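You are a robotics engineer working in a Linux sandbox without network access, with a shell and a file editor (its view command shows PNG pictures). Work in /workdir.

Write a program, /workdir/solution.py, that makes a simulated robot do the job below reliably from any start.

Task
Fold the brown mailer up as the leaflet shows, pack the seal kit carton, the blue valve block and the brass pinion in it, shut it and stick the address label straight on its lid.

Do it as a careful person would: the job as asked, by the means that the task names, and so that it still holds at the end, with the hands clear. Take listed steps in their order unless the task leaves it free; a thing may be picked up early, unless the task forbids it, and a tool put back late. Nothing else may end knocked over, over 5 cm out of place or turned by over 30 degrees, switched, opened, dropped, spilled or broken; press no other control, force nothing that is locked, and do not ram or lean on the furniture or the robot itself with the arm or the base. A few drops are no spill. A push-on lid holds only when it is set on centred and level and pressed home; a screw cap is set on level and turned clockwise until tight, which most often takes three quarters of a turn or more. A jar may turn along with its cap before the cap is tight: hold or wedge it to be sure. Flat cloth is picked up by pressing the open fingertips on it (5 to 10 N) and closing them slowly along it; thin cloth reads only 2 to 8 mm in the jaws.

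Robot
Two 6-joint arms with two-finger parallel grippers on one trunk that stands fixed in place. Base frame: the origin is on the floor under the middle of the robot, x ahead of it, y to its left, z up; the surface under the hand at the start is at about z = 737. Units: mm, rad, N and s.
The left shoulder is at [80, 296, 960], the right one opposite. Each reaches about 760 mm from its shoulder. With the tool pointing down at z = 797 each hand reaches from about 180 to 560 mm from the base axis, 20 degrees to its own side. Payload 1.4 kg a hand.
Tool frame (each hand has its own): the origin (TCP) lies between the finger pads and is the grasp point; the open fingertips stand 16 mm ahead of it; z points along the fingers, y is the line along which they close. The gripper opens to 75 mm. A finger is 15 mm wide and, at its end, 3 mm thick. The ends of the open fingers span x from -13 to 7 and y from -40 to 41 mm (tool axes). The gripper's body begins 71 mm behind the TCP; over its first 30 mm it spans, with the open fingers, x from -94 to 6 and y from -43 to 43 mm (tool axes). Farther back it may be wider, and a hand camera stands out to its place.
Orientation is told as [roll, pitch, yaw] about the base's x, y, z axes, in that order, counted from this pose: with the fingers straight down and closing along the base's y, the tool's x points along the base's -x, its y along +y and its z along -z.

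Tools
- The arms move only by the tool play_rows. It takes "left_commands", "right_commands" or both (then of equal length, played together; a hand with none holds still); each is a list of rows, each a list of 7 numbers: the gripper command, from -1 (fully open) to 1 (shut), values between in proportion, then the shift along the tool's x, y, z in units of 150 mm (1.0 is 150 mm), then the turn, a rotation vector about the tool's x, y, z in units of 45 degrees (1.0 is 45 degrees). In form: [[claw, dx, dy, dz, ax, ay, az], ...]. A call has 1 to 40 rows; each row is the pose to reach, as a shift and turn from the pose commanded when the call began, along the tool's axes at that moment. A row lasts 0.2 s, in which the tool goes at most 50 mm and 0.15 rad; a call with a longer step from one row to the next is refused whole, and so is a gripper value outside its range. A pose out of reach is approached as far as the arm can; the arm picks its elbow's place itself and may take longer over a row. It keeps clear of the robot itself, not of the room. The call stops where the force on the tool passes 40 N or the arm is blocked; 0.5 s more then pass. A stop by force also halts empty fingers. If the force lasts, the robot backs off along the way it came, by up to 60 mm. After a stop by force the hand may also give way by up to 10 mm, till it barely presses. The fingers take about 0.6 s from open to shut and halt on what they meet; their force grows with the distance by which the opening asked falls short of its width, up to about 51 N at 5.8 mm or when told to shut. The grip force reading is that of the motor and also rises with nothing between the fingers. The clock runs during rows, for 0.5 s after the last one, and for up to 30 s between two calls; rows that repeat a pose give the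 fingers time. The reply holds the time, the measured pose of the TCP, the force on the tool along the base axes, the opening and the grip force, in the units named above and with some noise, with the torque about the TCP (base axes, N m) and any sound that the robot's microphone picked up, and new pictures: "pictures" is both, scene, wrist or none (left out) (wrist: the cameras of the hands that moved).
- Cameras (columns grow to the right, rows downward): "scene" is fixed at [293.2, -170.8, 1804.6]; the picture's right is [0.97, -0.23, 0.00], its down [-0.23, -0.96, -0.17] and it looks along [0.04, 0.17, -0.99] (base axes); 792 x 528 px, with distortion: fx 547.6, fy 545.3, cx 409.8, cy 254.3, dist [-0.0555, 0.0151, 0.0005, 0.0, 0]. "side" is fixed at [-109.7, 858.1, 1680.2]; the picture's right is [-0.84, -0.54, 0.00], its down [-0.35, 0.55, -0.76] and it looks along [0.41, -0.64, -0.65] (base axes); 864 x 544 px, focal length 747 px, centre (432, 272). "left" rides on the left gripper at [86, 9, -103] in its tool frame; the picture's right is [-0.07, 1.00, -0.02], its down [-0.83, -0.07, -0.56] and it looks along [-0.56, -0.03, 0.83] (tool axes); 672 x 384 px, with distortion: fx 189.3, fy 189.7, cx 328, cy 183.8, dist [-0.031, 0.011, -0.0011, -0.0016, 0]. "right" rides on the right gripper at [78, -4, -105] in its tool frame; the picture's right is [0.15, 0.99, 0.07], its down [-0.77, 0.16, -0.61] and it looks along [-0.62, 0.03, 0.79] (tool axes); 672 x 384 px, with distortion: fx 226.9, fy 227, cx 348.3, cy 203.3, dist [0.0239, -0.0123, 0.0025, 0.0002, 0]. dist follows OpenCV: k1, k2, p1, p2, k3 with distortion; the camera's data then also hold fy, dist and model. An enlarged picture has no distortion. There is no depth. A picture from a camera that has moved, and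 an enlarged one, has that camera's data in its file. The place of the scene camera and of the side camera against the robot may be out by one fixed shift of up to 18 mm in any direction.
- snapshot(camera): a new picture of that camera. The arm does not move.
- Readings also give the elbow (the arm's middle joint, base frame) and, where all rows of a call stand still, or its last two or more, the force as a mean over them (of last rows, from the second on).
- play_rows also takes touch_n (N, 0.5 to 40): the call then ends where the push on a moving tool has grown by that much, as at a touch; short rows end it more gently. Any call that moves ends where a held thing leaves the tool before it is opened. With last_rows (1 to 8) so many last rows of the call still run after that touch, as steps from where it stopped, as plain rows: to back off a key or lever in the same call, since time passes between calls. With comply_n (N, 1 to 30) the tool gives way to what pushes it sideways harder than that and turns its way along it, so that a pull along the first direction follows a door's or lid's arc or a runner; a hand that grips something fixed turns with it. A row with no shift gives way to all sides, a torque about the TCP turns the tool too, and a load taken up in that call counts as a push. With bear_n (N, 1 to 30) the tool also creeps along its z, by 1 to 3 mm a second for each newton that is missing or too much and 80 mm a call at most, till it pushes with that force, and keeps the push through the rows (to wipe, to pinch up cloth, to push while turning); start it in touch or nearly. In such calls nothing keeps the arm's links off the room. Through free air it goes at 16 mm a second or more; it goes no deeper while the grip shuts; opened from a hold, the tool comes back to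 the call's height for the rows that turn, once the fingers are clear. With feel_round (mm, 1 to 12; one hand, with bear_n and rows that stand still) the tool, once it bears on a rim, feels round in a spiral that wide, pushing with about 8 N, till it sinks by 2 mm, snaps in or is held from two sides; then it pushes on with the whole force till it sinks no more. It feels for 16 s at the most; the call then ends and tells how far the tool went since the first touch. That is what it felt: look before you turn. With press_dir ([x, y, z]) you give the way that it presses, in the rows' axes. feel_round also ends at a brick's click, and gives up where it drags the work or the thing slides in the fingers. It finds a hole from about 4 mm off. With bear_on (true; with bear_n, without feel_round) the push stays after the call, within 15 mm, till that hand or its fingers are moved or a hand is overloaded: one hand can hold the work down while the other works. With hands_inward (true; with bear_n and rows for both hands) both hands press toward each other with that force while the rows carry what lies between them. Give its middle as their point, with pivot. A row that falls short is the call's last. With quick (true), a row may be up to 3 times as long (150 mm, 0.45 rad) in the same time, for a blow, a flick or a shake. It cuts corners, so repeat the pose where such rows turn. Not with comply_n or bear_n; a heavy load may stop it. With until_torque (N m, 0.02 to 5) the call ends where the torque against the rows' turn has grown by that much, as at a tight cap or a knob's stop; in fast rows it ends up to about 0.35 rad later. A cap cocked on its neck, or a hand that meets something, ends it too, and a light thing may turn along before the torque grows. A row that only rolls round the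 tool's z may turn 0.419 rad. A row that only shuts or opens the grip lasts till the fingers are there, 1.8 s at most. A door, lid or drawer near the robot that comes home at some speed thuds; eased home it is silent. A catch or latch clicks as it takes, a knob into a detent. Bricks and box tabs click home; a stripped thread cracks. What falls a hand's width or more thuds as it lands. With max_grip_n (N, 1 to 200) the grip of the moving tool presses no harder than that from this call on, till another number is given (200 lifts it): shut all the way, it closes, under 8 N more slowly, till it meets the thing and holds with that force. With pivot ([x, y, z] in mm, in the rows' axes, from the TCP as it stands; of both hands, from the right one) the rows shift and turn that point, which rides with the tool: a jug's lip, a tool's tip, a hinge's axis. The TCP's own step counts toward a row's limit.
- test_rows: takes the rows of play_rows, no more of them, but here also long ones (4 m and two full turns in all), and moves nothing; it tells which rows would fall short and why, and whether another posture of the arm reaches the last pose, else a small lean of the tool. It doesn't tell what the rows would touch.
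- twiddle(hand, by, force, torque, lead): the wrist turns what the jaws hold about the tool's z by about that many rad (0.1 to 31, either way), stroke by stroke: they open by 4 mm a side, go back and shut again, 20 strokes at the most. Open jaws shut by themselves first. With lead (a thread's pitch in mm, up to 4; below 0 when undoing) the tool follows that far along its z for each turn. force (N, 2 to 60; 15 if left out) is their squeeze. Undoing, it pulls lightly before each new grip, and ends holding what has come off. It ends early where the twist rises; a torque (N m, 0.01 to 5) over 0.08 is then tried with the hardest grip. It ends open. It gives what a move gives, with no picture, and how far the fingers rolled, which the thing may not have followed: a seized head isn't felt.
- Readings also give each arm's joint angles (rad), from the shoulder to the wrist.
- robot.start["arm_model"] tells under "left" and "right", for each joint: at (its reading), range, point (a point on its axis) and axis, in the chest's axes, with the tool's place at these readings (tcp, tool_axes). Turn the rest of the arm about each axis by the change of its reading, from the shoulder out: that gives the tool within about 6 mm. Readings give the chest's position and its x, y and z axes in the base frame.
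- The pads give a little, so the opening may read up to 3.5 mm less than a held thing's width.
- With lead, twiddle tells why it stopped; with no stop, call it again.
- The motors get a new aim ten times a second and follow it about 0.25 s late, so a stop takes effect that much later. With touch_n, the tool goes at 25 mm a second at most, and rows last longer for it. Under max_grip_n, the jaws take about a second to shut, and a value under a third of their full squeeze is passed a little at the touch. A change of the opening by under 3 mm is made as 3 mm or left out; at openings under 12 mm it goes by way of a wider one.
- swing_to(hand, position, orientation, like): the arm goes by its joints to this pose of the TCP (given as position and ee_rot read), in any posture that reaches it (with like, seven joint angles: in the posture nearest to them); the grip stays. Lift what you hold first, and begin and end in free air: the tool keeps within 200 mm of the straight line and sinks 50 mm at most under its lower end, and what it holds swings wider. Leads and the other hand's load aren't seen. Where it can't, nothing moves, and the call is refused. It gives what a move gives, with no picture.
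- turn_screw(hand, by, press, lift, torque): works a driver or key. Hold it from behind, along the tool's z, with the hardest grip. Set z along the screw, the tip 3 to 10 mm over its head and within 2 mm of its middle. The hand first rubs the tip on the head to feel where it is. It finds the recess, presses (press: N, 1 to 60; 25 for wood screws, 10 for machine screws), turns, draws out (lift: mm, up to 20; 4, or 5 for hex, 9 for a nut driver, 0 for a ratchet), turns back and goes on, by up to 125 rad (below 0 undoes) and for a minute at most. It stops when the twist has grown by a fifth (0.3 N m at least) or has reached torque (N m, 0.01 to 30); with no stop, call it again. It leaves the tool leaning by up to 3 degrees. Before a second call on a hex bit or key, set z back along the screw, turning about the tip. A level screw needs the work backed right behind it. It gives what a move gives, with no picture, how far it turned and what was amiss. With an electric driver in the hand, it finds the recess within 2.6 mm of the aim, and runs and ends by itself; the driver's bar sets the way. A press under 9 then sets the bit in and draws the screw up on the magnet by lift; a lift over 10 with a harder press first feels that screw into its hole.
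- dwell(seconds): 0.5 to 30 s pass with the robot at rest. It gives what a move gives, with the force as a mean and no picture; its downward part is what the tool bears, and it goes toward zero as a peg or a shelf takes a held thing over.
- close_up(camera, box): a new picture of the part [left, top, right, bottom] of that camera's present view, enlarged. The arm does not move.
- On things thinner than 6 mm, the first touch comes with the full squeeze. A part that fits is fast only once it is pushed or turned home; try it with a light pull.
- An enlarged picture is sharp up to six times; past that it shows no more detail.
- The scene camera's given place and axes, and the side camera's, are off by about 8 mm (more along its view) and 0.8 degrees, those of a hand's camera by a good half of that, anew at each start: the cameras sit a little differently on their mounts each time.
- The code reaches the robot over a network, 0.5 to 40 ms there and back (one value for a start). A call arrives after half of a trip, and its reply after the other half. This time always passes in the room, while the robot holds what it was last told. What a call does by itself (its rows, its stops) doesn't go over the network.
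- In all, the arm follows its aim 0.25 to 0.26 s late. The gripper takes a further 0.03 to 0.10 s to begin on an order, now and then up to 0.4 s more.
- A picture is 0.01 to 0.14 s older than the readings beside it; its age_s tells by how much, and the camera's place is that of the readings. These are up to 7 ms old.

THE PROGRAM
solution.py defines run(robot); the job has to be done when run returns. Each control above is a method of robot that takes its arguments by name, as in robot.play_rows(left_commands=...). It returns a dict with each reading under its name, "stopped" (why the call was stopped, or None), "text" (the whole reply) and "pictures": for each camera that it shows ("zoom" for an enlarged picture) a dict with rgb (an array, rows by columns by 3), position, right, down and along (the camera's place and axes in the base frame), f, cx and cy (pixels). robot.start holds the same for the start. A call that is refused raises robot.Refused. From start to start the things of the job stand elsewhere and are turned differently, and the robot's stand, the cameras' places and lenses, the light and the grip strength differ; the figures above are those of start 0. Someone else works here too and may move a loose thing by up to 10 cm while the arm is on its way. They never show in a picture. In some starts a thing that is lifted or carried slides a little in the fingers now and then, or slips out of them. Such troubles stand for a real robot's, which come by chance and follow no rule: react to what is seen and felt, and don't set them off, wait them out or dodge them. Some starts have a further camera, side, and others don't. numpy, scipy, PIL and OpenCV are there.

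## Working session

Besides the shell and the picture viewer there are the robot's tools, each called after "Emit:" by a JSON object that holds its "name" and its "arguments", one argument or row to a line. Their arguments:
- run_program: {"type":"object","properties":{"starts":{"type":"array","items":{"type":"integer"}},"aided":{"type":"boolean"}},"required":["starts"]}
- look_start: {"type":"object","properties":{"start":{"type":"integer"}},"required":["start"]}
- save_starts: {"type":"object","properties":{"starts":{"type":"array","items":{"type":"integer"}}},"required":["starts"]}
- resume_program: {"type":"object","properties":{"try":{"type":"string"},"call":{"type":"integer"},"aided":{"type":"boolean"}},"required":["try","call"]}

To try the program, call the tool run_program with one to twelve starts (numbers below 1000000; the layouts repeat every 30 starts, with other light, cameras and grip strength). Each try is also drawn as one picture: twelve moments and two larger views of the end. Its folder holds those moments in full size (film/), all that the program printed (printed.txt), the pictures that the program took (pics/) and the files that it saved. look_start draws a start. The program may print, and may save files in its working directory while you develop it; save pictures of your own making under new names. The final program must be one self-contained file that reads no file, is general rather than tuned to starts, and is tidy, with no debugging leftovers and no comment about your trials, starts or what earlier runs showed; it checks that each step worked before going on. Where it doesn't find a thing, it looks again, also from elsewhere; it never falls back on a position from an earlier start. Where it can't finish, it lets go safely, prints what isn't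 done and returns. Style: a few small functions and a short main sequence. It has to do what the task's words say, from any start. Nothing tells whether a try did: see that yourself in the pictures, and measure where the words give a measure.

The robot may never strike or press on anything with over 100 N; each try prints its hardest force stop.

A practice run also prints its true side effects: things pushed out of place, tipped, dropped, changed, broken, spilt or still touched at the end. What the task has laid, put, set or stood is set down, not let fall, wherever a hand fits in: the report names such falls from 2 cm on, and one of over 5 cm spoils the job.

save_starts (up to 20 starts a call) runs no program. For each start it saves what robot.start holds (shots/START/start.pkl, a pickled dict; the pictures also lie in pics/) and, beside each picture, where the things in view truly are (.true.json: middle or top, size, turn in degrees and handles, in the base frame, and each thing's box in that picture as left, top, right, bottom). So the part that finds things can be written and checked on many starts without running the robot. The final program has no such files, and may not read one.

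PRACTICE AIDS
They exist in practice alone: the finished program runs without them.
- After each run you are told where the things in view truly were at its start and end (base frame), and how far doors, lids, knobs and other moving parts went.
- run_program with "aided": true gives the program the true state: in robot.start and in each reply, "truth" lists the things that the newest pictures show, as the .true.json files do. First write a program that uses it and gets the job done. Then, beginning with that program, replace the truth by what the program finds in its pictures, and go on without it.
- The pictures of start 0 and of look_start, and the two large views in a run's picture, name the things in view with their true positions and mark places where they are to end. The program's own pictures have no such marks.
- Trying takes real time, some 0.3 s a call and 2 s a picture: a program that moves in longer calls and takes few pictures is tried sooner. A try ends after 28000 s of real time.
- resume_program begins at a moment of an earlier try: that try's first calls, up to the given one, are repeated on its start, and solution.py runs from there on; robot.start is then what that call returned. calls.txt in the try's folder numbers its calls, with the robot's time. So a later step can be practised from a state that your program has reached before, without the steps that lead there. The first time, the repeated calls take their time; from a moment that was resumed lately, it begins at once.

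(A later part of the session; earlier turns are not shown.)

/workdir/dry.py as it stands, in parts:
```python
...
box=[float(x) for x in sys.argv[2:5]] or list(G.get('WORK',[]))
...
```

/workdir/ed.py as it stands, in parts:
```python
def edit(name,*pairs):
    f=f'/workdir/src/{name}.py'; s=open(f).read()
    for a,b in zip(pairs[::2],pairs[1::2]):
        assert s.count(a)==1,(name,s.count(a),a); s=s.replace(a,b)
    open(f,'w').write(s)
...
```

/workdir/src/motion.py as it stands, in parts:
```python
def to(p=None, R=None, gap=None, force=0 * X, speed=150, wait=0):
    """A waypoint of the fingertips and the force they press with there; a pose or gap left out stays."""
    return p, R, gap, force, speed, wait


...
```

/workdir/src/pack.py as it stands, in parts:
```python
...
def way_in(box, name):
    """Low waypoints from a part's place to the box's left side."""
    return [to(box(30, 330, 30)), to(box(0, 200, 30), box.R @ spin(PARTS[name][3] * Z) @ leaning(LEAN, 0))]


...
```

```bash
cd /workdir && cat src/model.py src/vision.py; cat dry.py mk sm
```

```text
# ---------------------------------------------------------------- the mailer

def blank():
    """The panels of the flat blank: name -> (parent, the way it lies from its crease, crease, outline).
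    x runs from the middle of the floor toward the lid, y to the left."""
    def across(*half):
        return np.array(half + tuple((x, -y) for x, y in half[::-1]))

    def along(*half):
        return np.array(half + tuple((-x, y) for x, y in half[::-1]))

    panels = {"floor": (None, X, 0, across((-66.5, 108.3), (66.5, 108.3))),
              "front": ("floor", -X, 66.5, across((-138.4, 105), (-66.5, 105))),
              "back": ("floor", X, 66.5, across((66.5, 105), (139.4, 105))),
              "lid": ("back", X, 139.4, across((139.4, 97), (268.5, 97))),
              "tuck": ("lid", X, 268.5, across((268.5, 92.3), (315.6, 92.3), (329.7, 85.8), (335.6, 72.5)))}
    ear = np.array([(69.5, 105), (69.5, 166.6), (120.8, 166.6), (134.3, 141.5), (136.7, 105)])
    wing = np.array([(141.5, 97), (146.6, 114.9), (157, 130.4), (175.8, 147), (196.7, 160.3), (239.6, 160.3), (262, 97)])
    for side, s in ("left", 1), ("right", -1):
        panels[side + " front ear"] = "front", s * Y, 105, ear * (-1, s)
        panels[side + " back ear"] = "back", s * Y, 105, ear * (1, s)
        panels[side + " wing"] = "lid", s * Y, 97, wing * (1, s)
        panels[side + " outer"] = "floor", s * Y, 108.3, along((67.4, 108.3), (67.4, 181.3)) * (1, s)
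        panels[side + " top"] = side + " outer", s * Y, 181.3, along((63.6, 181.3), (63.4, 188)) * (1, s)
        panels[side + " inner"] = side + " top", s * Y, 188, along((63.4, 188), (60.5, 258.4)) * (1, s)
    return panels


PANELS = blank()


class Mailer:
    """Where the mailer lies (x, y, the table's height, heading) and how far each crease is folded."""
    thickness = 2

    def __init__(self, *pose):
        self.pose = vec(*pose)
        self.fold = {name: np.zeros(1) for name in PANELS}

    @property
    def R(self):
        return spin(self.pose[3] * Z)

    def __call__(self, *p):
        """From the mailer's axes to the robot's."""
        return self.pose[:3] + np.squeeze(p) @ self.R.T

    def local(self, p):
        return (p - self.pose[:3]) @ self.R

    def placed(self, sign, p, R, gap=None, force=0 * X, *rest):
        """Takes a waypoint from the mailer's axes, with y counted toward the hand's own side, to the robot's."""
        mirror = vec(1, sign, 1)
        axes = self.R * mirror
        return (None if p is None else self(p * mirror), None if R is None else axes @ R * mirror, gap, axes @ force, *rest)

    def folded(self, degrees, *names):
        for name in names:
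            self.fold[name][:] = degrees

    def frames(self):
        """For each panel the axes and the origin that carry it from the flat blank to its place."""
        frames = {None: (self.R, self(0, 0, 1.5))}
        for name, (parent, out, crease, _) in PANELS.items():
            R, origin = frames[parent]
            turned = R @ spin(vec(out[1], -out[0], 0) * self.fold[name])
            frames[name] = turned, origin + (R - turned) @ out * crease
        return frames

    def faces(self):
        """Each panel's corners and normal."""
        frames = self.frames()
        return [(frames[name][1] + panel[3] @ frames[name][0].T[:2], frames[name][0][:, 2]) for name, panel in PANELS.items()]

    def pattern(self):
        faces = [(self.local(corners), CARD) for corners, _ in self.faces()]
        return np.median([corners[:, 2].max() for corners, _ in faces]), 8, faces

    @staticmethod
    def edges(brown, light):
        """How much each point along some outward lines of pixels looks like the card's edge."""
        card = brown[:, :-12] > np.nanpercentile(np.append(brown[:, 0], 0.4), 65) - 0.15
        return (brown[:, 4:-8] - brown[:, 8:-4]) * card * (light[:, 12:] > 0.45 * light[:, :-12])


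class Label:
    """Where the label lies: its middle, and the heading of its long side."""
    thickness = 0

    def __init__(self, *pose):
        self.pose = vec(*pose)
        self.camera_side = None  # of the hand that is to take it: 1 for left, -1 for right

    def faces(self):
        return [(self.pose[:3] + oblong(-48, 48, -32, 32, 0) @ spin(self.pose[3] * Z).T, Z)]

    @staticmethod
    def edges(brown, light):
        return np.log(light[:, 4:-8] / light[:, 8:-4])


def oblong(x0, x1, y0, y1, z):
    return vec((x0, y0, z), (x1, y0, z), (x1, y1, z), (x0, y1, z))


def covered(faces, eye, points):
    """Which rays from the eye through these points meet one of the faces."""
    hit = np.zeros(len(points), bool)
    for corners, normal in faces:
        depth = (corners[0] - eye) @ normal / ((points - eye) @ normal + 1e-9)
        inward = np.cross(normal, np.roll(corners, -1, 0) - corners)
        sides = (eye + (points - eye) * depth[:, None]) @ inward.T - (corners * inward).sum(1)
        hit |= (depth > 0) & ((sides >= 0).all(1) | (sides <= 0).all(1))
    return hit


def rim(box):
    """Points along the mailer's outline as seen from above, and the directions out of it."""
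    weights, _, _, out = silhouette(box.faces(), box(1e4 * Z), 0)
    return (weights @ np.vstack([corners for corners, _ in box.faces()]))[::4], out[::4]


def silhouette(faces, eye, thickness):
    """Points of the faces' edges that stand against the background, as weights of the corners;
    also the shift from the middle of the card to its skin, and the directions along and out of the edges."""
    corners = np.vstack([c for c, _ in faces])
    rows, first, pick = [], 0, np.eye(len(corners))
    for face, normal in faces:
        for i in range(len(face)):
            a, b = first + i, first + (i + 1) % len(face)
            edge = corners[b] - corners[a]
            out = unit(np.cross(edge, corners[a] - eye))
            out *= np.sign(out @ (corners[a] - face.mean(0)))
            rest = normal * np.sign(normal @ out) * thickness / 2, unit(edge), out
            for k in np.linspace(0, 1, int(np.linalg.norm(edge) / 4) + 2)[1:-1]:
                rows.append((pick[a] * (1 - k) + pick[b] * k, *rest))
        first += len(face)
    weights, skin, along, out = map(np.array, zip(*rows))
    points = weights @ corners
    free = ~covered(faces, eye, points + out) & ~covered(faces, eye, points + 4 * out)
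    return weights[free], skin[free], along[free], out[free]


# ---------------------------------------------------------------- seeing

ARM_SPREAD = vec(1, 1, 1, 3, 3, 3, 10, 5, 3, 0.8, 0.8, 4, 4, 4, 0.3, 0.3, 0.3)
SCENE_SPREAD = vec(25, 25, 15, 0.6, 0.6, 0.6)


class View:
    """A picture. Its camera's place is put right by `error`, which may get better known later."""

    def __init__(self, picture, error, hand=None):
        self.data, self.error, self.hand, self.reading = picture, error, hand, hand and hand.reading
        self.rgb = cv2.GaussianBlur(picture["rgb"].astype("f"), (0, 0), 0.8)
        self.light = self.rgb.mean(2)
        self.brown = (self.rgb[..., 0] - self.rgb[..., 2]) / (self.light + 20)

    def camera(self):
        eye, axes = self.data["position"], np.column_stack([self.data[k] for k in ("right", "down", "along")])
        if not self.hand:
            return eye + self.error[:3], spin(self.error[3:]) @ axes
        (p0, R0), (p, R) = self.reading, self.hand.true(*self.reading)
        return p + R @ ((eye - p0) @ R0 + self.error[11:14]), R @ spin(self.error[14:]) @ R0.T @ axes

    def pixels(self, points):
        (eye, axes), lens = self.camera(), self.data
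        d = (points - eye) @ axes
        x, y = np.moveaxis(d[..., :2] / np.maximum(d[..., 2:], 1), -1, 0).clip(-9, 9)
        r, (k1, k2, p1, p2, k3) = np.minimum(x * x + y * y, 6), lens.get("dist", np.zeros(5))
        bulge = 1 + r * (k1 + r * (k2 + r * k3))
        return np.stack([lens["cx"] + lens["f"] * (x * bulge + 2 * p1 * x * y + p2 * (r + 2 * x * x)),
                         lens["cy"] + lens.get("fy", lens["f"]) * (y * bulge + p1 * (r + 2 * y * y) + 2 * p2 * x * y)], -1)


def sample(image, pixels):
    return cv2.remap(image, pixels.astype("f"), None, cv2.INTER_LINEAR, borderValue=(np.nan,) * 3)


def match_edges(view, thing, reach):
    """Pairs the thing's silhouette with the edges that the picture shows within `reach` pixels of it.
    Returns a function of the thing's corners that tells by how many pixels each pair misses."""
    faces = thing.faces()
    weights, skin, along, out = silhouette(faces, view.camera()[0], thing.thickness)
    points = weights @ np.vstack([c for c, _ in faces]) + skin
    here, ahead, outside = view.pixels(np.array([points, points + along, points + out]))
    normal = unit((ahead - here)[:, ::-1] * (1, -1) + 1e-9)
    normal *= np.sign((normal * (outside - here)).sum(1))[:, None]
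    offsets = np.arange(-reach - 3, reach + 3.1, 0.5)
    lines = here[:, None] + offsets[:, None] * normal[:, None]
    step = np.nan_to_num(thing.edges(sample(view.brown, lines), sample(view.light, lines)))
    found = step.max(1) > 0.07
    goal = (here * normal).sum(1) + offsets[6:-6][step.argmax(1)]
    return lambda corners: ((view.pixels(weights @ corners + skin) * normal).sum(1) - goal)[found]


def match_fingertips(views):
    """The same for a hand's open fingertips: they are what stays dark in all of its pictures."""
    view, light = views[0], np.max([v.light for v in views], axis=0)

    def tips(back=0):
        p, R = view.hand.true(*view.reading)
        return view.pixels(p + np.array([(6, 39, -back), (6, -39, -back)]) @ R.T)

    seen = []
    for tip, root in zip(tips(), tips(20)):
        near = tip + np.moveaxis(np.mgrid[-22:22:0.25, -22:22:0.25], 0, -1)
        patch = sample(light, near)
        dark = near[patch < np.percentile(patch, (3, 50)).mean()]
        ahead = dark @ unit(tip - root)
        seen.append(dark[ahead > ahead.max() - 2].mean(0))
    return lambda corners: np.tile((tips() - seen).ravel(), 100)


def align(views, thing, unknowns, reach=24, also=()):
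    """Tunes the unknowns, given as (array, spread), until the thing's silhouette fits the pictures.
    Returns how many points of it lie on an edge in the end."""
    spread = np.concatenate([np.broadcast_to(s, len(a)) for a, s in unknowns])
    start = np.concatenate([a for a, _ in unknowns])

    def misses(change):
        values = iter(start + change * spread)
        for array, _ in unknowns:
            array[:] = [next(values) for _ in array]
        corners = np.vstack([c for c, _ in thing.faces()])
        return np.concatenate([match(corners) for match in matches])

    change, nudges = np.zeros(len(start)), np.eye(len(start))
    for width in np.geomspace(reach, 3, 7).round():
        matches = [match_edges(view, thing, width) for view in views] + list(also)
        miss = misses(change)
        slope = np.column_stack([misses(change + 0.01 * nudge) - miss for nudge in nudges]) / 0.01
        step = 0 * change
        for _ in range(6):
            weighted = slope.T / (1 + ((miss + slope @ step) * 4 / width) ** 2) / (10 * width)
            step = -np.linalg.solve(weighted @ slope + nudges, weighted @ miss + change)
        change += step
        miss = misses(change)
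    return (abs(miss) < 1.5).sum()


def rough_shift(views, box):
    """By how much the mailer has to be shifted to have the most card inside its outline and the least outside."""
    (points, out), shifts = rim(box), ground(0 * X, 160, 160, 5).reshape(-1, 1, 3)
    card = [[sample(view.brown, view.pixels(points + shifts + k * out)) for k in (-24, -8, 8, 24)] for view in views]
    return shifts[np.nansum(np.einsum("vksp,k->svp", card, (1, 1, -1, -1)), axis=(1, 2)).argmax(), 0]


def solid(outline, height, sides, top):
    return [(oblong(*outline, height * k), colour) for k, colour in ((0, sides), (0.5, sides), (1, top))]


# How the things look on a table that is GREY: height, mm for each pixel, and coloured faces.
GREY, CARD = vec(150, 150, 150), vec(190, 155, 110)
CIRCLE = np.array([toward(X, Y, a) for a in range(0, 360, 20)])
PATTERNS = {
    "label": (75, 4, solid((-24, 94, -60, 60), 75, (40, 40, 40), (70, 70, 70)) + [(oblong(-48, 48, -32, 32, 75), (185, 185, 182))]),
    "carton": (16, 2.5, solid((-35, 35, -23, 23), 16, (105, 103, 98), (190, 190, 185)) + [(oblong(-35, 35, 6, 23, 16), (85, 150, 105))]),
    "block": (16, 2.5, solid((-33, 33, -16, 16), 16, (20, 55, 125), (30, 85, 170))),
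    "pinion": (16, 2.5, [(17 * CIRCLE, (85, 72, 50)), (17 * CIRCLE + 16 * Z, (130, 110, 75))])}


def ground(middle, length, width, step):
    """A level grid of points around `middle`."""
    return middle + np.moveaxis(np.mgrid[-length / 2:length / 2:step, -width / 2:width / 2:step, :1][..., 0], 0, -1)


def table_colour(view, grid):
    pixels = view.pixels(grid)
    brown = sample(view.brown, pixels)
    return np.nanmedian(sample(view.rgb, pixels)[brown < np.nanpercentile(brown, 30) + 0.15], axis=0)


def contrast(rgb, table):
    """How colours differ from the table's: lighter, warmer, greener, and in all. Great differences level off at 1."""
    shades = np.nan_to_num(np.log((rgb + 15) / (table + 15)), nan=-1) @ vec((0.3, 0.3, 0.3), (1, 0, -1), (-1, 2, -1)).T
    size = np.linalg.norm(shades, axis=-1, keepdims=True)
    return (np.dstack([shades, size]) / np.hypot(size, 0.3)).astype("f")


def spot(view, pattern, middle, length, width, turns=range(0, 360, 12), under=GREY):
    """Seeks a thing on a part of the table. Returns how well it matches (1 at best), its place and its heading."""
    height, coarse, faces = pattern
    for step in coarse, coarse / 2.5:
        eye = view.camera()[0] - middle
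        r = int((max(np.linalg.norm(corners[:, :2], axis=1).max() for corners, _ in faces) + 6 * coarse) / step)
        grid, found = ground(middle + height * Z, length + 2 * r * step, width + 2 * r * step, step), []
        seen = contrast(sample(view.rgb, view.pixels(grid)), table_colour(view, grid[::2, ::2]))
        for angle in turns:
            drawn = np.tile(under, (2 * r + 1, 2 * r + 1, 1))
            for corners, colour in faces:
                rays = corners @ spin(angle * Z).T - eye
                outline = (eye + rays * (height - eye[2]) / rays[:, 2:])[:, 1::-1] / step + r
                cv2.fillPoly(drawn, [np.int32(outline * 16)], tuple(colour), shift=4)
            ideal = contrast(drawn, under)
            near = ndimage.distance_transform_edt(ideal[..., 3] == 0) * step < 5.5 * coarse
            match = (2 * cv2.matchTemplate(seen, ideal, cv2.TM_CCORR)
                     - cv2.matchTemplate((seen ** 2).sum(2), near.astype("f"), cv2.TM_CCORR)) / (ideal ** 2).sum()
            found.append((match.max(), grid[r:-r, r:-r].reshape(-1, 3)[match.argmax()] - height * Z, angle))
        score, middle, heading = max(found, key=lambda f: f[0])
        length, width, turns = 6 * coarse, 6 * coarse, heading + np.arange(-8, 9)
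    return score, middle, (heading + 180) % 360 - 180
"""Kinematic dry run of solution.py against a saved start (no physics): dry.py START [x y heading]"""
import sys,pickle,json,glob,os,runpy,traceback,numpy as np
exec(open('/workdir/geo.py').read())
SG={'left':1,'right':-1}
class Mock:
    class Refused(Exception): pass
    def __init__(s,n,box=None):
        s.start=pickle.load(open(f'/workdir/shots/{n}/start.pkl','rb'))
        s.start['truth']=sum([json.load(open(f))['things'] for f in sorted(glob.glob(f'/workdir/shots/{n}/pics/*.true.json'),key=lambda f:'scene' not in f)],[])
        if box: s.start['truth'][0]['centre'][:2]=box[:2]; s.start['truth'][0]['yaw']=box[2]-90
        s.pose={h:(np.array(s.start[h+'_position']),Rotation.from_euler('xyz',s.start[h+'_ee_rot']).as_matrix()@DOWN) for h in SG}
        s.t=0; s.n=0; s.said={}; s.gap={h:75 for h in SG}; s.z=s.start['truth'][0]['centre'][2]
    def say(s,h,kind,v):
        key=(h,kind,' '.join(f'{f.name}:{f.lineno}' for f in traceback.extract_stack() if 'solution' in f.filename and f.name not in('go','move','work','call','run','swing','reach','play','<lambda>','<listcomp>','<dictcomp>','carry_out','make_room','persist','lay_out')))
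        s.said[key]=min(v,s.said.get(key,99))
    def check(s,h):
        tip=lambda h:(SG[h],s.pose[h][0]+s.pose[h][1]@TIP,s.pose[h][1])
        l=leeway(*tip(h))
        if l<2:
            q=joints(*tip(h)); s.say(h,'far' if q[2]<26 else f'J{np.minimum(q-JOINT_RANGE[:,0],JOINT_RANGE[:,1]-q).argmin()+1}',l)
        a=arm(*tip(h),s.gap[h]); o='left' if h=='right' else 'right'
        if bodydist(a)<13: s.say(h,'BODY',bodydist(a))
        if np.linalg.norm(s.pose[h][0]-s.pose[o][0])<380:
            d=armdist(a,arm(*tip(o),s.gap[o]))
            if d<16: s.say('','ARMS',d)
    def reply(s):
        r=dict(s.start); r['t']=round(s.t,1); s.n+=1
        for h in SG:
            r[h+'_position']=s.pose[h][0].tolist(); r[h+'_ee_rot']=Rotation.from_matrix(s.pose[h][1]@DOWN).as_euler('xyz').tolist(); r[h+'_grip_width']=s.gap[h]
        r['pictures']=dict(r['pictures'],zoom=r['pictures']['scene']); return r
    def swing_to(s,hand,position,orientation,**k):
        s.pose[hand]=(np.array(position),Rotation.from_euler('xyz',orientation).as_matrix()@DOWN); s.check(hand); s.t+=1.2; return s.reply()
    def play_rows(s,**k):
        p0=dict(s.pose); hs=[h for h in SG if h+'_commands' in k]
        for i in range(len(k[hs[0]+'_commands'])):
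            for h in hs:
                r=np.array(k[h+'_commands'][i]); p,R=p0[h]; new=(p+R@r[1:4]*150,R@spin(r[4:]*45))
                if np.linalg.norm(new[0]-s.pose[h][0])>50: s.say(h,'step',0)
                if Rotation.from_matrix(new[1].T@s.pose[h][1]).magnitude()>.15: s.say(h,'turnstep',0)
                s.pose[h]=new; s.gap[h]=(1-r[0])*37.5
            for h in hs: s.check(h)
            s.t+=.2
        s.t+=.5; return s.reply()
    def __getattr__(s,n): return lambda **k: s.reply()
import tempfile; os.chdir(tempfile.mkdtemp())
G={}; exec(compile(open('/workdir/solution.py').read().replace(os.environ.get('OLD','@@'),os.environ.get('NEW','')),'solution.py','exec'),G)
box=[float(x) for x in sys.argv[2:5]] or list(G.get('WORK',[]))
m=Mock(int(sys.argv[1]),box)
def fakespot(view,pat,*a):
    name=next((k for k,v in G['PATTERNS'].items() if v is pat),'mailer')
    if name in BENCH[0].parts: return (1,*BENCH[0].parts[name])
    t=G['TRUTH'][G['NAMES'][name]]; return 1,vec(*t['centre'][:2],m.z-1.5),(t['yaw']+90*(name in('mailer','label')))*(name!='pinion')
def fakemap(A):
    top=pickle.load(open('/workdir/tops.pkl','rb'))[int(sys.argv[1])%30]; T=G['TABLE']; full=np.zeros(top.shape,np.uint8)
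    cv2.fillConvexPoly(full,cv2.convexHull(cv2.findNonZero(top.astype(np.uint8))),1)
    top=top|(full>0)&((T[...,0]<590)|(abs(T[...,1])>380)); A.free_top=5*(ndimage.distance_transform_edt(top)-ndimage.distance_transform_edt(~top))
_wd=G['Bench'].withdraw; _rel=G['release']; _sa=G['set_aside']; DROP=[]
def wd(A,h): DROP.append((h.p*LEVEL+(m.z-1.5)*Z,None)); _wd(A,h)
def rel(A): h=A.left; DROP.append((h.p*LEVEL+(m.z-1.5)*Z,np.degrees(np.arctan2(-h.R[0,1],h.R[1,1])))); _rel(A)
def sa(A,name,b):
    old=G['seek']; G['seek']=lambda A,n:(DROP[-1][0],DROP[-1][1] or A.parts[n][1]); _sa(A,name,b); G['seek']=old
    if DROP[-1][1] is None: G['log']('drawn',name,A.parts[name][0])
G['Bench'].withdraw=wd; G.update(release=rel,set_aside=sa,rough_shift=lambda *a:0)
G.update(RESUME=None,align=lambda *a,**k:9999,match_fingertips=lambda v:0,DRY=True,spot=fakespot,map_table=fakemap,holds=lambda *a:True,save=lambda *a:0,overlay=lambda *a:0,checkpoint=lambda *a:0)
G['Bench'].expect=G['Bench'].check_folds=lambda *a:0; G['Bench'].meets=G['Bench'].holds=lambda *a:True
G['Bench'].clicks=lambda s:2
_row=G['Hand'].row
def row(h,p,R,gap,force):
    low=arm(h.sign,p,R,gap,45)[:,2].min()-m.z
    if low<19: m.say(h.side,'LOW',low)
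    a=arm(h.sign,p,R,gap,45); h.dry=p,R
    for n,(c,nn) in zip(G['PANELS'],BENCH[0].box.faces() if BENCH[0].box else []):
        if c[:,2].max()>m.z+12 and os.environ.get('FACES'):
            near=a[((a>c.min(0)-12)&(a<c.max(0)+12)).all(1)]
            if len(near) and facedist(near,c,nn)<8: m.say(h.side,n,facedist(near,c,nn))
    return _row(h,p,R,gap,force)
BENCH=[]; _init=G['Bench'].__init__
def init(s,r): _init(s,r); BENCH.append(s)
G['Bench'].__init__=init
G['Hand'].at=property(lambda h:h.p)
G['Hand'].row=row
G['run'](m)
out={}
for k,v in m.said.items(): out.setdefault(k[:2],[]).append(f"{k[2].replace(' ','>')}={round(v)}")
for k,v in out.items(): print('!!',*k,*v[:8])
print('dry: t',round(m.t),'calls',m.n); os.system('grep -E "^(EXC|plan|aside|drawn)" log.txt | tr -s "\n " "; "; echo')
import resource; print('MB',resource.getrusage(0).ru_maxrss//1024)
#!/usr/bin/env python3
# mk exp.py [stop=STAGE] [from=RUN:STAGE]
import zlib,sys,os,base64,pickle
os.chdir('/workdir'); o=dict(a.split('=') for a in sys.argv[1:] if '=' in a); fs=[a for a in sys.argv[1:] if '=' not in a]
s=''.join(open(f).read() for f in [f'src/{n}.py' for n in 'kin motion model vision bench find fold pack shut label main dev'.split() if os.path.exists(f'src/{n}.py')]+fs)
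res=None
if 'from' in o:
    run,st=o['from'].split(':'); b=open(f'runs/{run}/ck_{st}.pkl','rb').read(); res=(o.get('as',st),base64.b64encode(b).decode()); print('resume',run,'call',pickle.loads(zlib.decompress(b))['call'])
s+=f'\nRESUME={res!r}\nSTOP={o.get("stop")!r}\n'
open('solution.py','w').write(s); compile(s,'solution.py','exec'); os.system('date')
#!/bin/bash
# sm RUNPREFIX : summary
cd /workdir; date; for d in $(ls -d runs/$1* | sort -V); do echo "# $d: $(grep '^== ' $d/log.txt | tail -n 1), drags $(( $(grep -c '^\[drag' $d/log.txt) / 2 )), lifts $(grep -c '^\[lift' $d/log.txt), presses $(grep -c '^\[sq' $d/log.txt)"; grep -E '^(RETRY|EXC|VERDICT|NOTE)' $d/log.txt | sed 's/  */ /g' | cut -c1-${2:-260}; done
```

```bash
cd /workdir && cat ed.py && python3 - <<'E'
from ed import *
edit('pack','to(box(0, 200, 30), box.R','to(box(0, 250, 30), box.R')
E
./mk && (python3 dry.py 6 > /tmp/d6.txt 2>&1 & python3 dry.py 24 > /tmp/d24.txt 2>&1; wait; cut -c1-900 /tmp/d6.txt /tmp/d24.txt)
```

```text
def edit(name,*pairs):
    f=f'/workdir/src/{name}.py'; s=open(f).read()
    for a,b in zip(pairs[::2],pairs[1::2]):
        assert s.count(a)==1,(name,s.count(a),a); s=s.replace(a,b)
    open(f,'w').write(s)
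def redef(name,*defs):
    """replace top-level functions/classes or methods by name"""
    import re
    f=f'/workdir/src/{name}.py'; s=open(f).read()
    for d in defs:
        d=d.strip('\n'); ind=re.match(' *',d)[0]; head=re.match(r' *(def|class) \w+',d)[0]
        m=re.search('^'+head+r'[(:].*\n(('+ind+r' +.*)?\n)*',s,re.M); assert m,head
        tail=m[0][len(m[0].rstrip('\n')):]; s=s[:m.start()]+d+tail+s[m.end():]
    open(f,'w').write(s)
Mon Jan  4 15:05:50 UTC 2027
plan (360,60,15) 11a 9c (340,40,0) 12 12 14 14 14c (430,20,0) 32 12 12 11 9 (450,20,15) 8;aside pinion [410. 380. 737.5] 82.0;aside block [500. 380. 737.5] 85.0;
!! right BODY peel_label:1449=12
dry: t 553 calls 413
MB 203
plan (340,80,-20) 10b (350,80,-5) 2d (330,80,0) 7 7 9 10 8c (440,60,10) 7 22 22 20 4 (430,60,20) 8;aside pinion [410. 430. 740.5] 85.0;aside carton [500. 460. 740.5] 89.0;
dry: t 605 calls 451
MB 193
```

Emit:
{"name": "run_program", "arguments": {
  "starts": [62,66,67,68,69,70,76,81,61,71,72,73],
  "aided": true
}}

```text
start 62: the program ran to its end; ended at 208 s after 185 calls; force stops 0; side effects: none; picture: runs/074_start62/film.png
truly, at the start (base frame, mm): brown mailer middle [339.0, 9.0, 745.0], turned -102.0 degrees; seal kit carton middle [327.0, 343.0, 751.0], turned 134.0 degrees; brown mailer inside top [343.0, 8.0, 746.0], turned -102.0 degrees; blue valve block middle [507.0, 270.0, 752.0], turned -164.0 degrees; brass pinion middle [207.0, 251.0, 752.0], turned 103.0 degrees; address label middle [368.0, -452.0, 818.0], turned -61.0 degrees; brown mailer right front ear middle [212.0, -103.0, 745.0], turned to -0.0 degrees (shut 90.0, open 0.0); brown mailer right outer wall middle [310.0, -133.0, 745.0], turned to -0.0 degrees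 (shut 90.0, open 0.0); brown mailer front wall middle [238.0, 30.0, 745.0], turned to 0.0 degrees (shut 90.0, open 0.0); brown mailer right wall top middle [302.0, -172.0, 745.0], turned to 0.0 degrees (shut 90.0, open 0.0); brown mailer right inner wall middle [294.0, -210.0, 745.0], turned to 0.0 degrees (shut 90.0, open 0.0); brown mailer right back ear middle [411.0, -143.0, 745.0], turned to 0.0 degrees (shut 90.0, open 0.0); brown mailer back wall middle [440.0, -11.0, 745.0], turned to -0.0 degrees (shut 90.0, open 0.0); brown mailer left front ear middle [266.0, 162.0, 745.0], turned to -0.0 degrees (shut 90.0, open 0.0); brown mailer left outer wall middle [368.0, 151.0, 745.0], turned to 0.0 degrees (shut 90.0, open 0.0); brown mailer right lid wing middle [515.0, -154.0, 745.0], turned to 0.0 degrees (shut 90.0, open 0.0)
truly, at the end (base frame, mm): brown mailer middle [339.0, -100.0, 745.0], turned -114.0 degrees; seal kit carton middle [327.0, 343.0, 751.0], turned 134.0 degrees; brown mailer inside top [343.0, -102.0, 746.0], turned -114.0 degrees; blue valve block middle [507.0, 270.0, 752.0], turned -164.0 degrees; brass pinion middle [407.0, 392.0, 752.0], turned 136.0 degrees; address label middle [368.0, -452.0, 818.0], turned -61.0 degrees; label feeder middle [398.0, -436.0, 781.0], turned -61.0 degrees; brown mailer right inner wall middle [248.0, -305.0, 745.0], turned to 0.1 degrees (shut 90.0, open 0.0); brown mailer right wall top middle [264.0, -269.0, 745.0], turned to 0.1 degrees (shut 90.0, open 0.0); brown mailer right back ear middle [377.0, -265.0, 745.0], turned to 0.0 degrees (shut 90.0, open 0.0); brown mailer right outer wall middle [280.0, -233.0, 745.0], turned to -0.0 degrees (shut 90.0, open 0.0); brown mailer right lid wing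 middle [476.0, -298.0, 745.0], turned to 0.0 degrees (shut 90.0, open 0.0); brown mailer right front ear middle [191.0, -182.0, 745.0], turned to 0.0 degrees (shut 90.0, open 0.0); brown mailer back wall middle [433.0, -142.0, 745.0], turned to 0.0 degrees (shut 90.0, open 0.0); brown mailer lid middle [526.0, -183.0, 745.0], turned to -0.0 degrees (shut 90.0, open 0.0); brown mailer front wall middle [245.0, -58.0, 745.0], turned to 0.0 degrees (shut 90.0, open 0.0)
truly, parts that move: brown mailer right front ear turns from 90 (shut) to 0 (open) degrees: -0 at the start, -0 to -0 on the way, 0 at the end; brown mailer right outer wall turns from 90 (shut) to 0 (open) degrees: -0 at the start, -0 to -0 on the way, -0 at the end; brown mailer front wall turns from 90 (shut) to 0 (open) degrees: 0 at the start, 0 to 0 on the way, 0 at the end; brown mailer right wall top turns from 90 (shut) to 0 (open) degrees: 0 at the start, 0 to 0.1 on the way, 0.1 at the end; brown mailer right inner wall turns from 90 (shut) to 0 (open) degrees: 0 at the start, 0 to 0.1 on the way, 0.1 at the end; brown mailer right back ear turns from 90 (shut) to 0 (open) degrees: 0 at the start, 0 to 0 on the way, 0 at the end; brown mailer back wall turns from 90 (shut) to 0 (open) degrees: -0 at the start, -0 to -0 on the way, 0 at the end; brown mailer left front ear turns from 90 (shut) to 0 (open) degrees: -0 at the start, -0 to -0 on the way, 0 at the end

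start 66: the program ran to its end; ended at 656 s after 429 calls; force stops 0; side effects: none; picture: runs/074_start66/film.png
truly, at the start (base frame, mm): brown mailer middle [317.0, 80.0, 739.0], turned -114.0 degrees; seal kit carton middle [450.0, 458.0, 746.0], turned 51.0 degrees; brown mailer inside top [321.0, 78.0, 741.0], turned -114.0 degrees; blue valve block middle [573.0, 240.0, 746.0], turned 172.0 degrees; brass pinion middle [368.0, 377.0, 746.0], turned -91.0 degrees; address label middle [246.0, -403.0, 813.0], turned -108.0 degrees; brown mailer right outer wall middle [258.0, -52.0, 739.0], turned to -0.0 degrees (shut 90.0, open 0.0); brown mailer right wall top middle [241.0, -89.0, 739.0], turned to 0.0 degrees (shut 90.0, open 0.0); brown mailer right front ear middle [169.0, -1.0, 739.0], turned to -0.0 degrees (shut 90.0, open 0.0); brown mailer right back ear middle [354.0, -85.0, 739.0], turned to 0.0 degrees (shut 90.0, open 0.0); brown mailer right inner wall middle [225.0, -124.0, 739.0], turned to 0.0 degrees (shut 90.0, open 0.0); brown mailer front wall middle [224.0, 122.0, 739.0], turned to 0.0 degrees (shut 90.0, open 0.0); brown mailer back wall middle [411.0, 37.0, 739.0], turned to -0.0 degrees (shut 90.0, open 0.0); brown mailer left front ear middle [280.0, 245.0, 739.0], turned to -0.0 degrees (shut 90.0, open 0.0); brown mailer left outer wall middle [377.0, 212.0, 739.0], turned to 0.0 degrees (shut 90.0, open 0.0); brown mailer left wall top middle [393.0, 248.0, 739.0], turned to 0.0 degrees (shut 90.0, open 0.0)
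truly, at the end (base frame, mm): brown mailer middle [414.0, 9.0, 739.0], turned -82.0 degrees; seal kit carton middle [421.0, -32.0, 749.0], turned 8.0 degrees; brown mailer inside top [418.0, 10.0, 741.0], turned -82.0 degrees; blue valve block middle [411.0, 62.0, 749.0], turned -173.0 degrees; brass pinion middle [412.0, 14.0, 749.0], turned -104.0 degrees; address label middle [246.0, -403.0, 813.0], turned -108.0 degrees; label feeder middle [280.0, -414.0, 775.0], turned -108.0 degrees; brown mailer right front ear middle [393.0, -100.0, 775.0], turned to 89.6 degrees (shut 90.0, open 0.0); brown mailer right wall top middle [429.0, -95.0, 813.0], turned to 80.8 degrees (shut 90.0, open 0.0); brown mailer right outer wall middle [429.0, -98.0, 776.0], turned to 89.7 degrees (shut 90.0, open 0.0); brown mailer right inner wall middle [428.0, -91.0, 777.0], turned to 98.5 degrees (shut 90.0, open 0.0); brown mailer right lid wing middle [427.0, -80.0, 783.0], turned to 103.1 degrees (shut 90.0, open 0.0); brown mailer right back ear middle [464.0, -89.0, 774.0], turned to 89.6 degrees (shut 90.0, open 0.0); brown mailer front wall middle [347.0, 0.0, 776.0], turned to 89.3 degrees (shut 90.0, open 0.0); brown mailer tuck flap middle [350.0, 0.0, 775.0], turned to 88.6 degrees (shut 90.0, open 0.0)
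truly, parts that move: brown mailer right outer wall turns from 90 (shut) to 0 (open) degrees: -0 at the start, -7.1 to 90.3 on the way, 89.7 at the end; brown mailer right wall top turns from 90 (shut) to 0 (open) degrees: 0 at the start, -1.7 to 99.5 on the way, 80.8 at the end; brown mailer right front ear turns from 90 (shut) to 0 (open) degrees: -0 at the start, -39.9 to 157.6 on the way, 89.6 at the end; brown mailer right back ear turns from 90 (shut) to 0 (open) degrees: 0 at the start, 0 to 153.4 on the way, 89.6 at the end; brown mailer right inner wall turns from 90 (shut) to 0 (open) degrees: 0 at the start, -1.2 to 106.3 on the way, 98.5 at the end; brown mailer front wall turns from 90 (shut) to 0 (open) degrees: 0 at the start, 0 to 149.8 on the way, 89.3 at the end; brown mailer back wall turns from 90 (shut) to 0 (open) degrees: -0 at the start, -0 to 91.1 on the way, 91 at the end; brown mailer left front ear turns from 90 (shut) to 0 (open) degrees: -0 at the start, -39.9 to 160.7 on the way, 89.6 at the end

start 67: the program ran to its end; ended at 310 s after 197 calls; force stops 1, the hardest at 40 N; side effects: sp box is still touched; sp box front is still touched; picture: runs/074_start67/film.png
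truly, at the start (base frame, mm): brown mailer middle [370.0, -35.0, 734.0], turned -100.0 degrees; seal kit carton middle [682.0, 190.0, 741.0], turned -86.0 degrees; brown mailer inside top [374.0, -36.0, 736.0], turned -100.0 degrees; blue valve block middle [361.0, 331.0, 740.0], turned 4.0 degrees; brass pinion middle [291.0, 307.0, 741.0], turned 102.0 degrees; address label middle [365.0, -475.0, 808.0], turned -114.0 degrees; brown mailer front wall middle [269.0, -18.0, 734.0], turned to 0.0 degrees (shut 90.0, open 0.0); brown mailer right outer wall middle [345.0, -178.0, 734.0], turned to -0.0 degrees (shut 90.0, open 0.0); brown mailer right front ear middle [246.0, -151.0, 734.0], turned to -0.0 degrees (shut 90.0, open 0.0); brown mailer right wall top middle [338.0, -217.0, 734.0], turned to 0.0 degrees (shut 90.0, open 0.0); brown mailer back wall middle [471.0, -53.0, 734.0], turned to -0.0 degrees (shut 90.0, open 0.0); brown mailer right back ear middle [447.0, -186.0, 734.0], turned to 0.0 degrees (shut 90.0, open 0.0); brown mailer right inner wall middle [331.0, -256.0, 734.0], turned to 0.0 degrees (shut 90.0, open 0.0); brown mailer left front ear middle [293.0, 115.0, 734.0], turned to -0.0 degrees (shut 90.0, open 0.0); brown mailer left outer wall middle [395.0, 107.0, 734.0], turned to 0.0 degrees (shut 90.0, open 0.0); brown mailer left wall top middle [402.0, 147.0, 734.0], turned to 0.0 degrees (shut 90.0, open 0.0)
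truly, at the end (base frame, mm): brown mailer middle [358.0, -18.0, 734.0], turned -110.0 degrees; seal kit carton middle [511.0, 443.0, 741.0], turned 17.0 degrees; brown mailer inside top [361.0, -20.0, 736.0], turned -110.0 degrees; blue valve block middle [361.0, 331.0, 740.0], turned 4.0 degrees; brass pinion middle [430.0, 402.0, 741.0], turned -151.0 degrees; address label middle [365.0, -475.0, 808.0], turned -114.0 degrees; brown mailer left front ear middle [339.0, 132.0, 770.0], turned to 8.4 degrees (shut 90.0, open 0.0); brown mailer back wall middle [454.0, -54.0, 734.0], turned to 0.0 degrees (shut 90.0, open 0.0); brown mailer front wall middle [288.0, 8.0, 770.0], turned to 77.2 degrees (shut 90.0, open 0.0); brown mailer left outer wall middle [408.0, 118.0, 734.0], turned to 0.0 degrees (shut 90.0, open 0.0); brown mailer left back ear middle [500.0, 73.0, 734.0], turned to 0.0 degrees (shut 90.0, open 0.0); brown mailer left wall top middle [422.0, 155.0, 734.0], turned to 0.9 degrees (shut 90.0, open 0.0); brown mailer left inner wall middle [436.0, 192.0, 735.0], turned to -0.0 degrees (shut 90.0, open 0.0); brown mailer right outer wall middle [307.0, -154.0, 734.0], turned to 0.0 degrees (shut 90.0, open 0.0); brown mailer right back ear middle [406.0, -180.0, 735.0], turned to 0.5 degrees (shut 90.0, open 0.0); brown mailer lid middle [549.0, -90.0, 734.0], turned to -0.0 degrees (shut 90.0, open 0.0)
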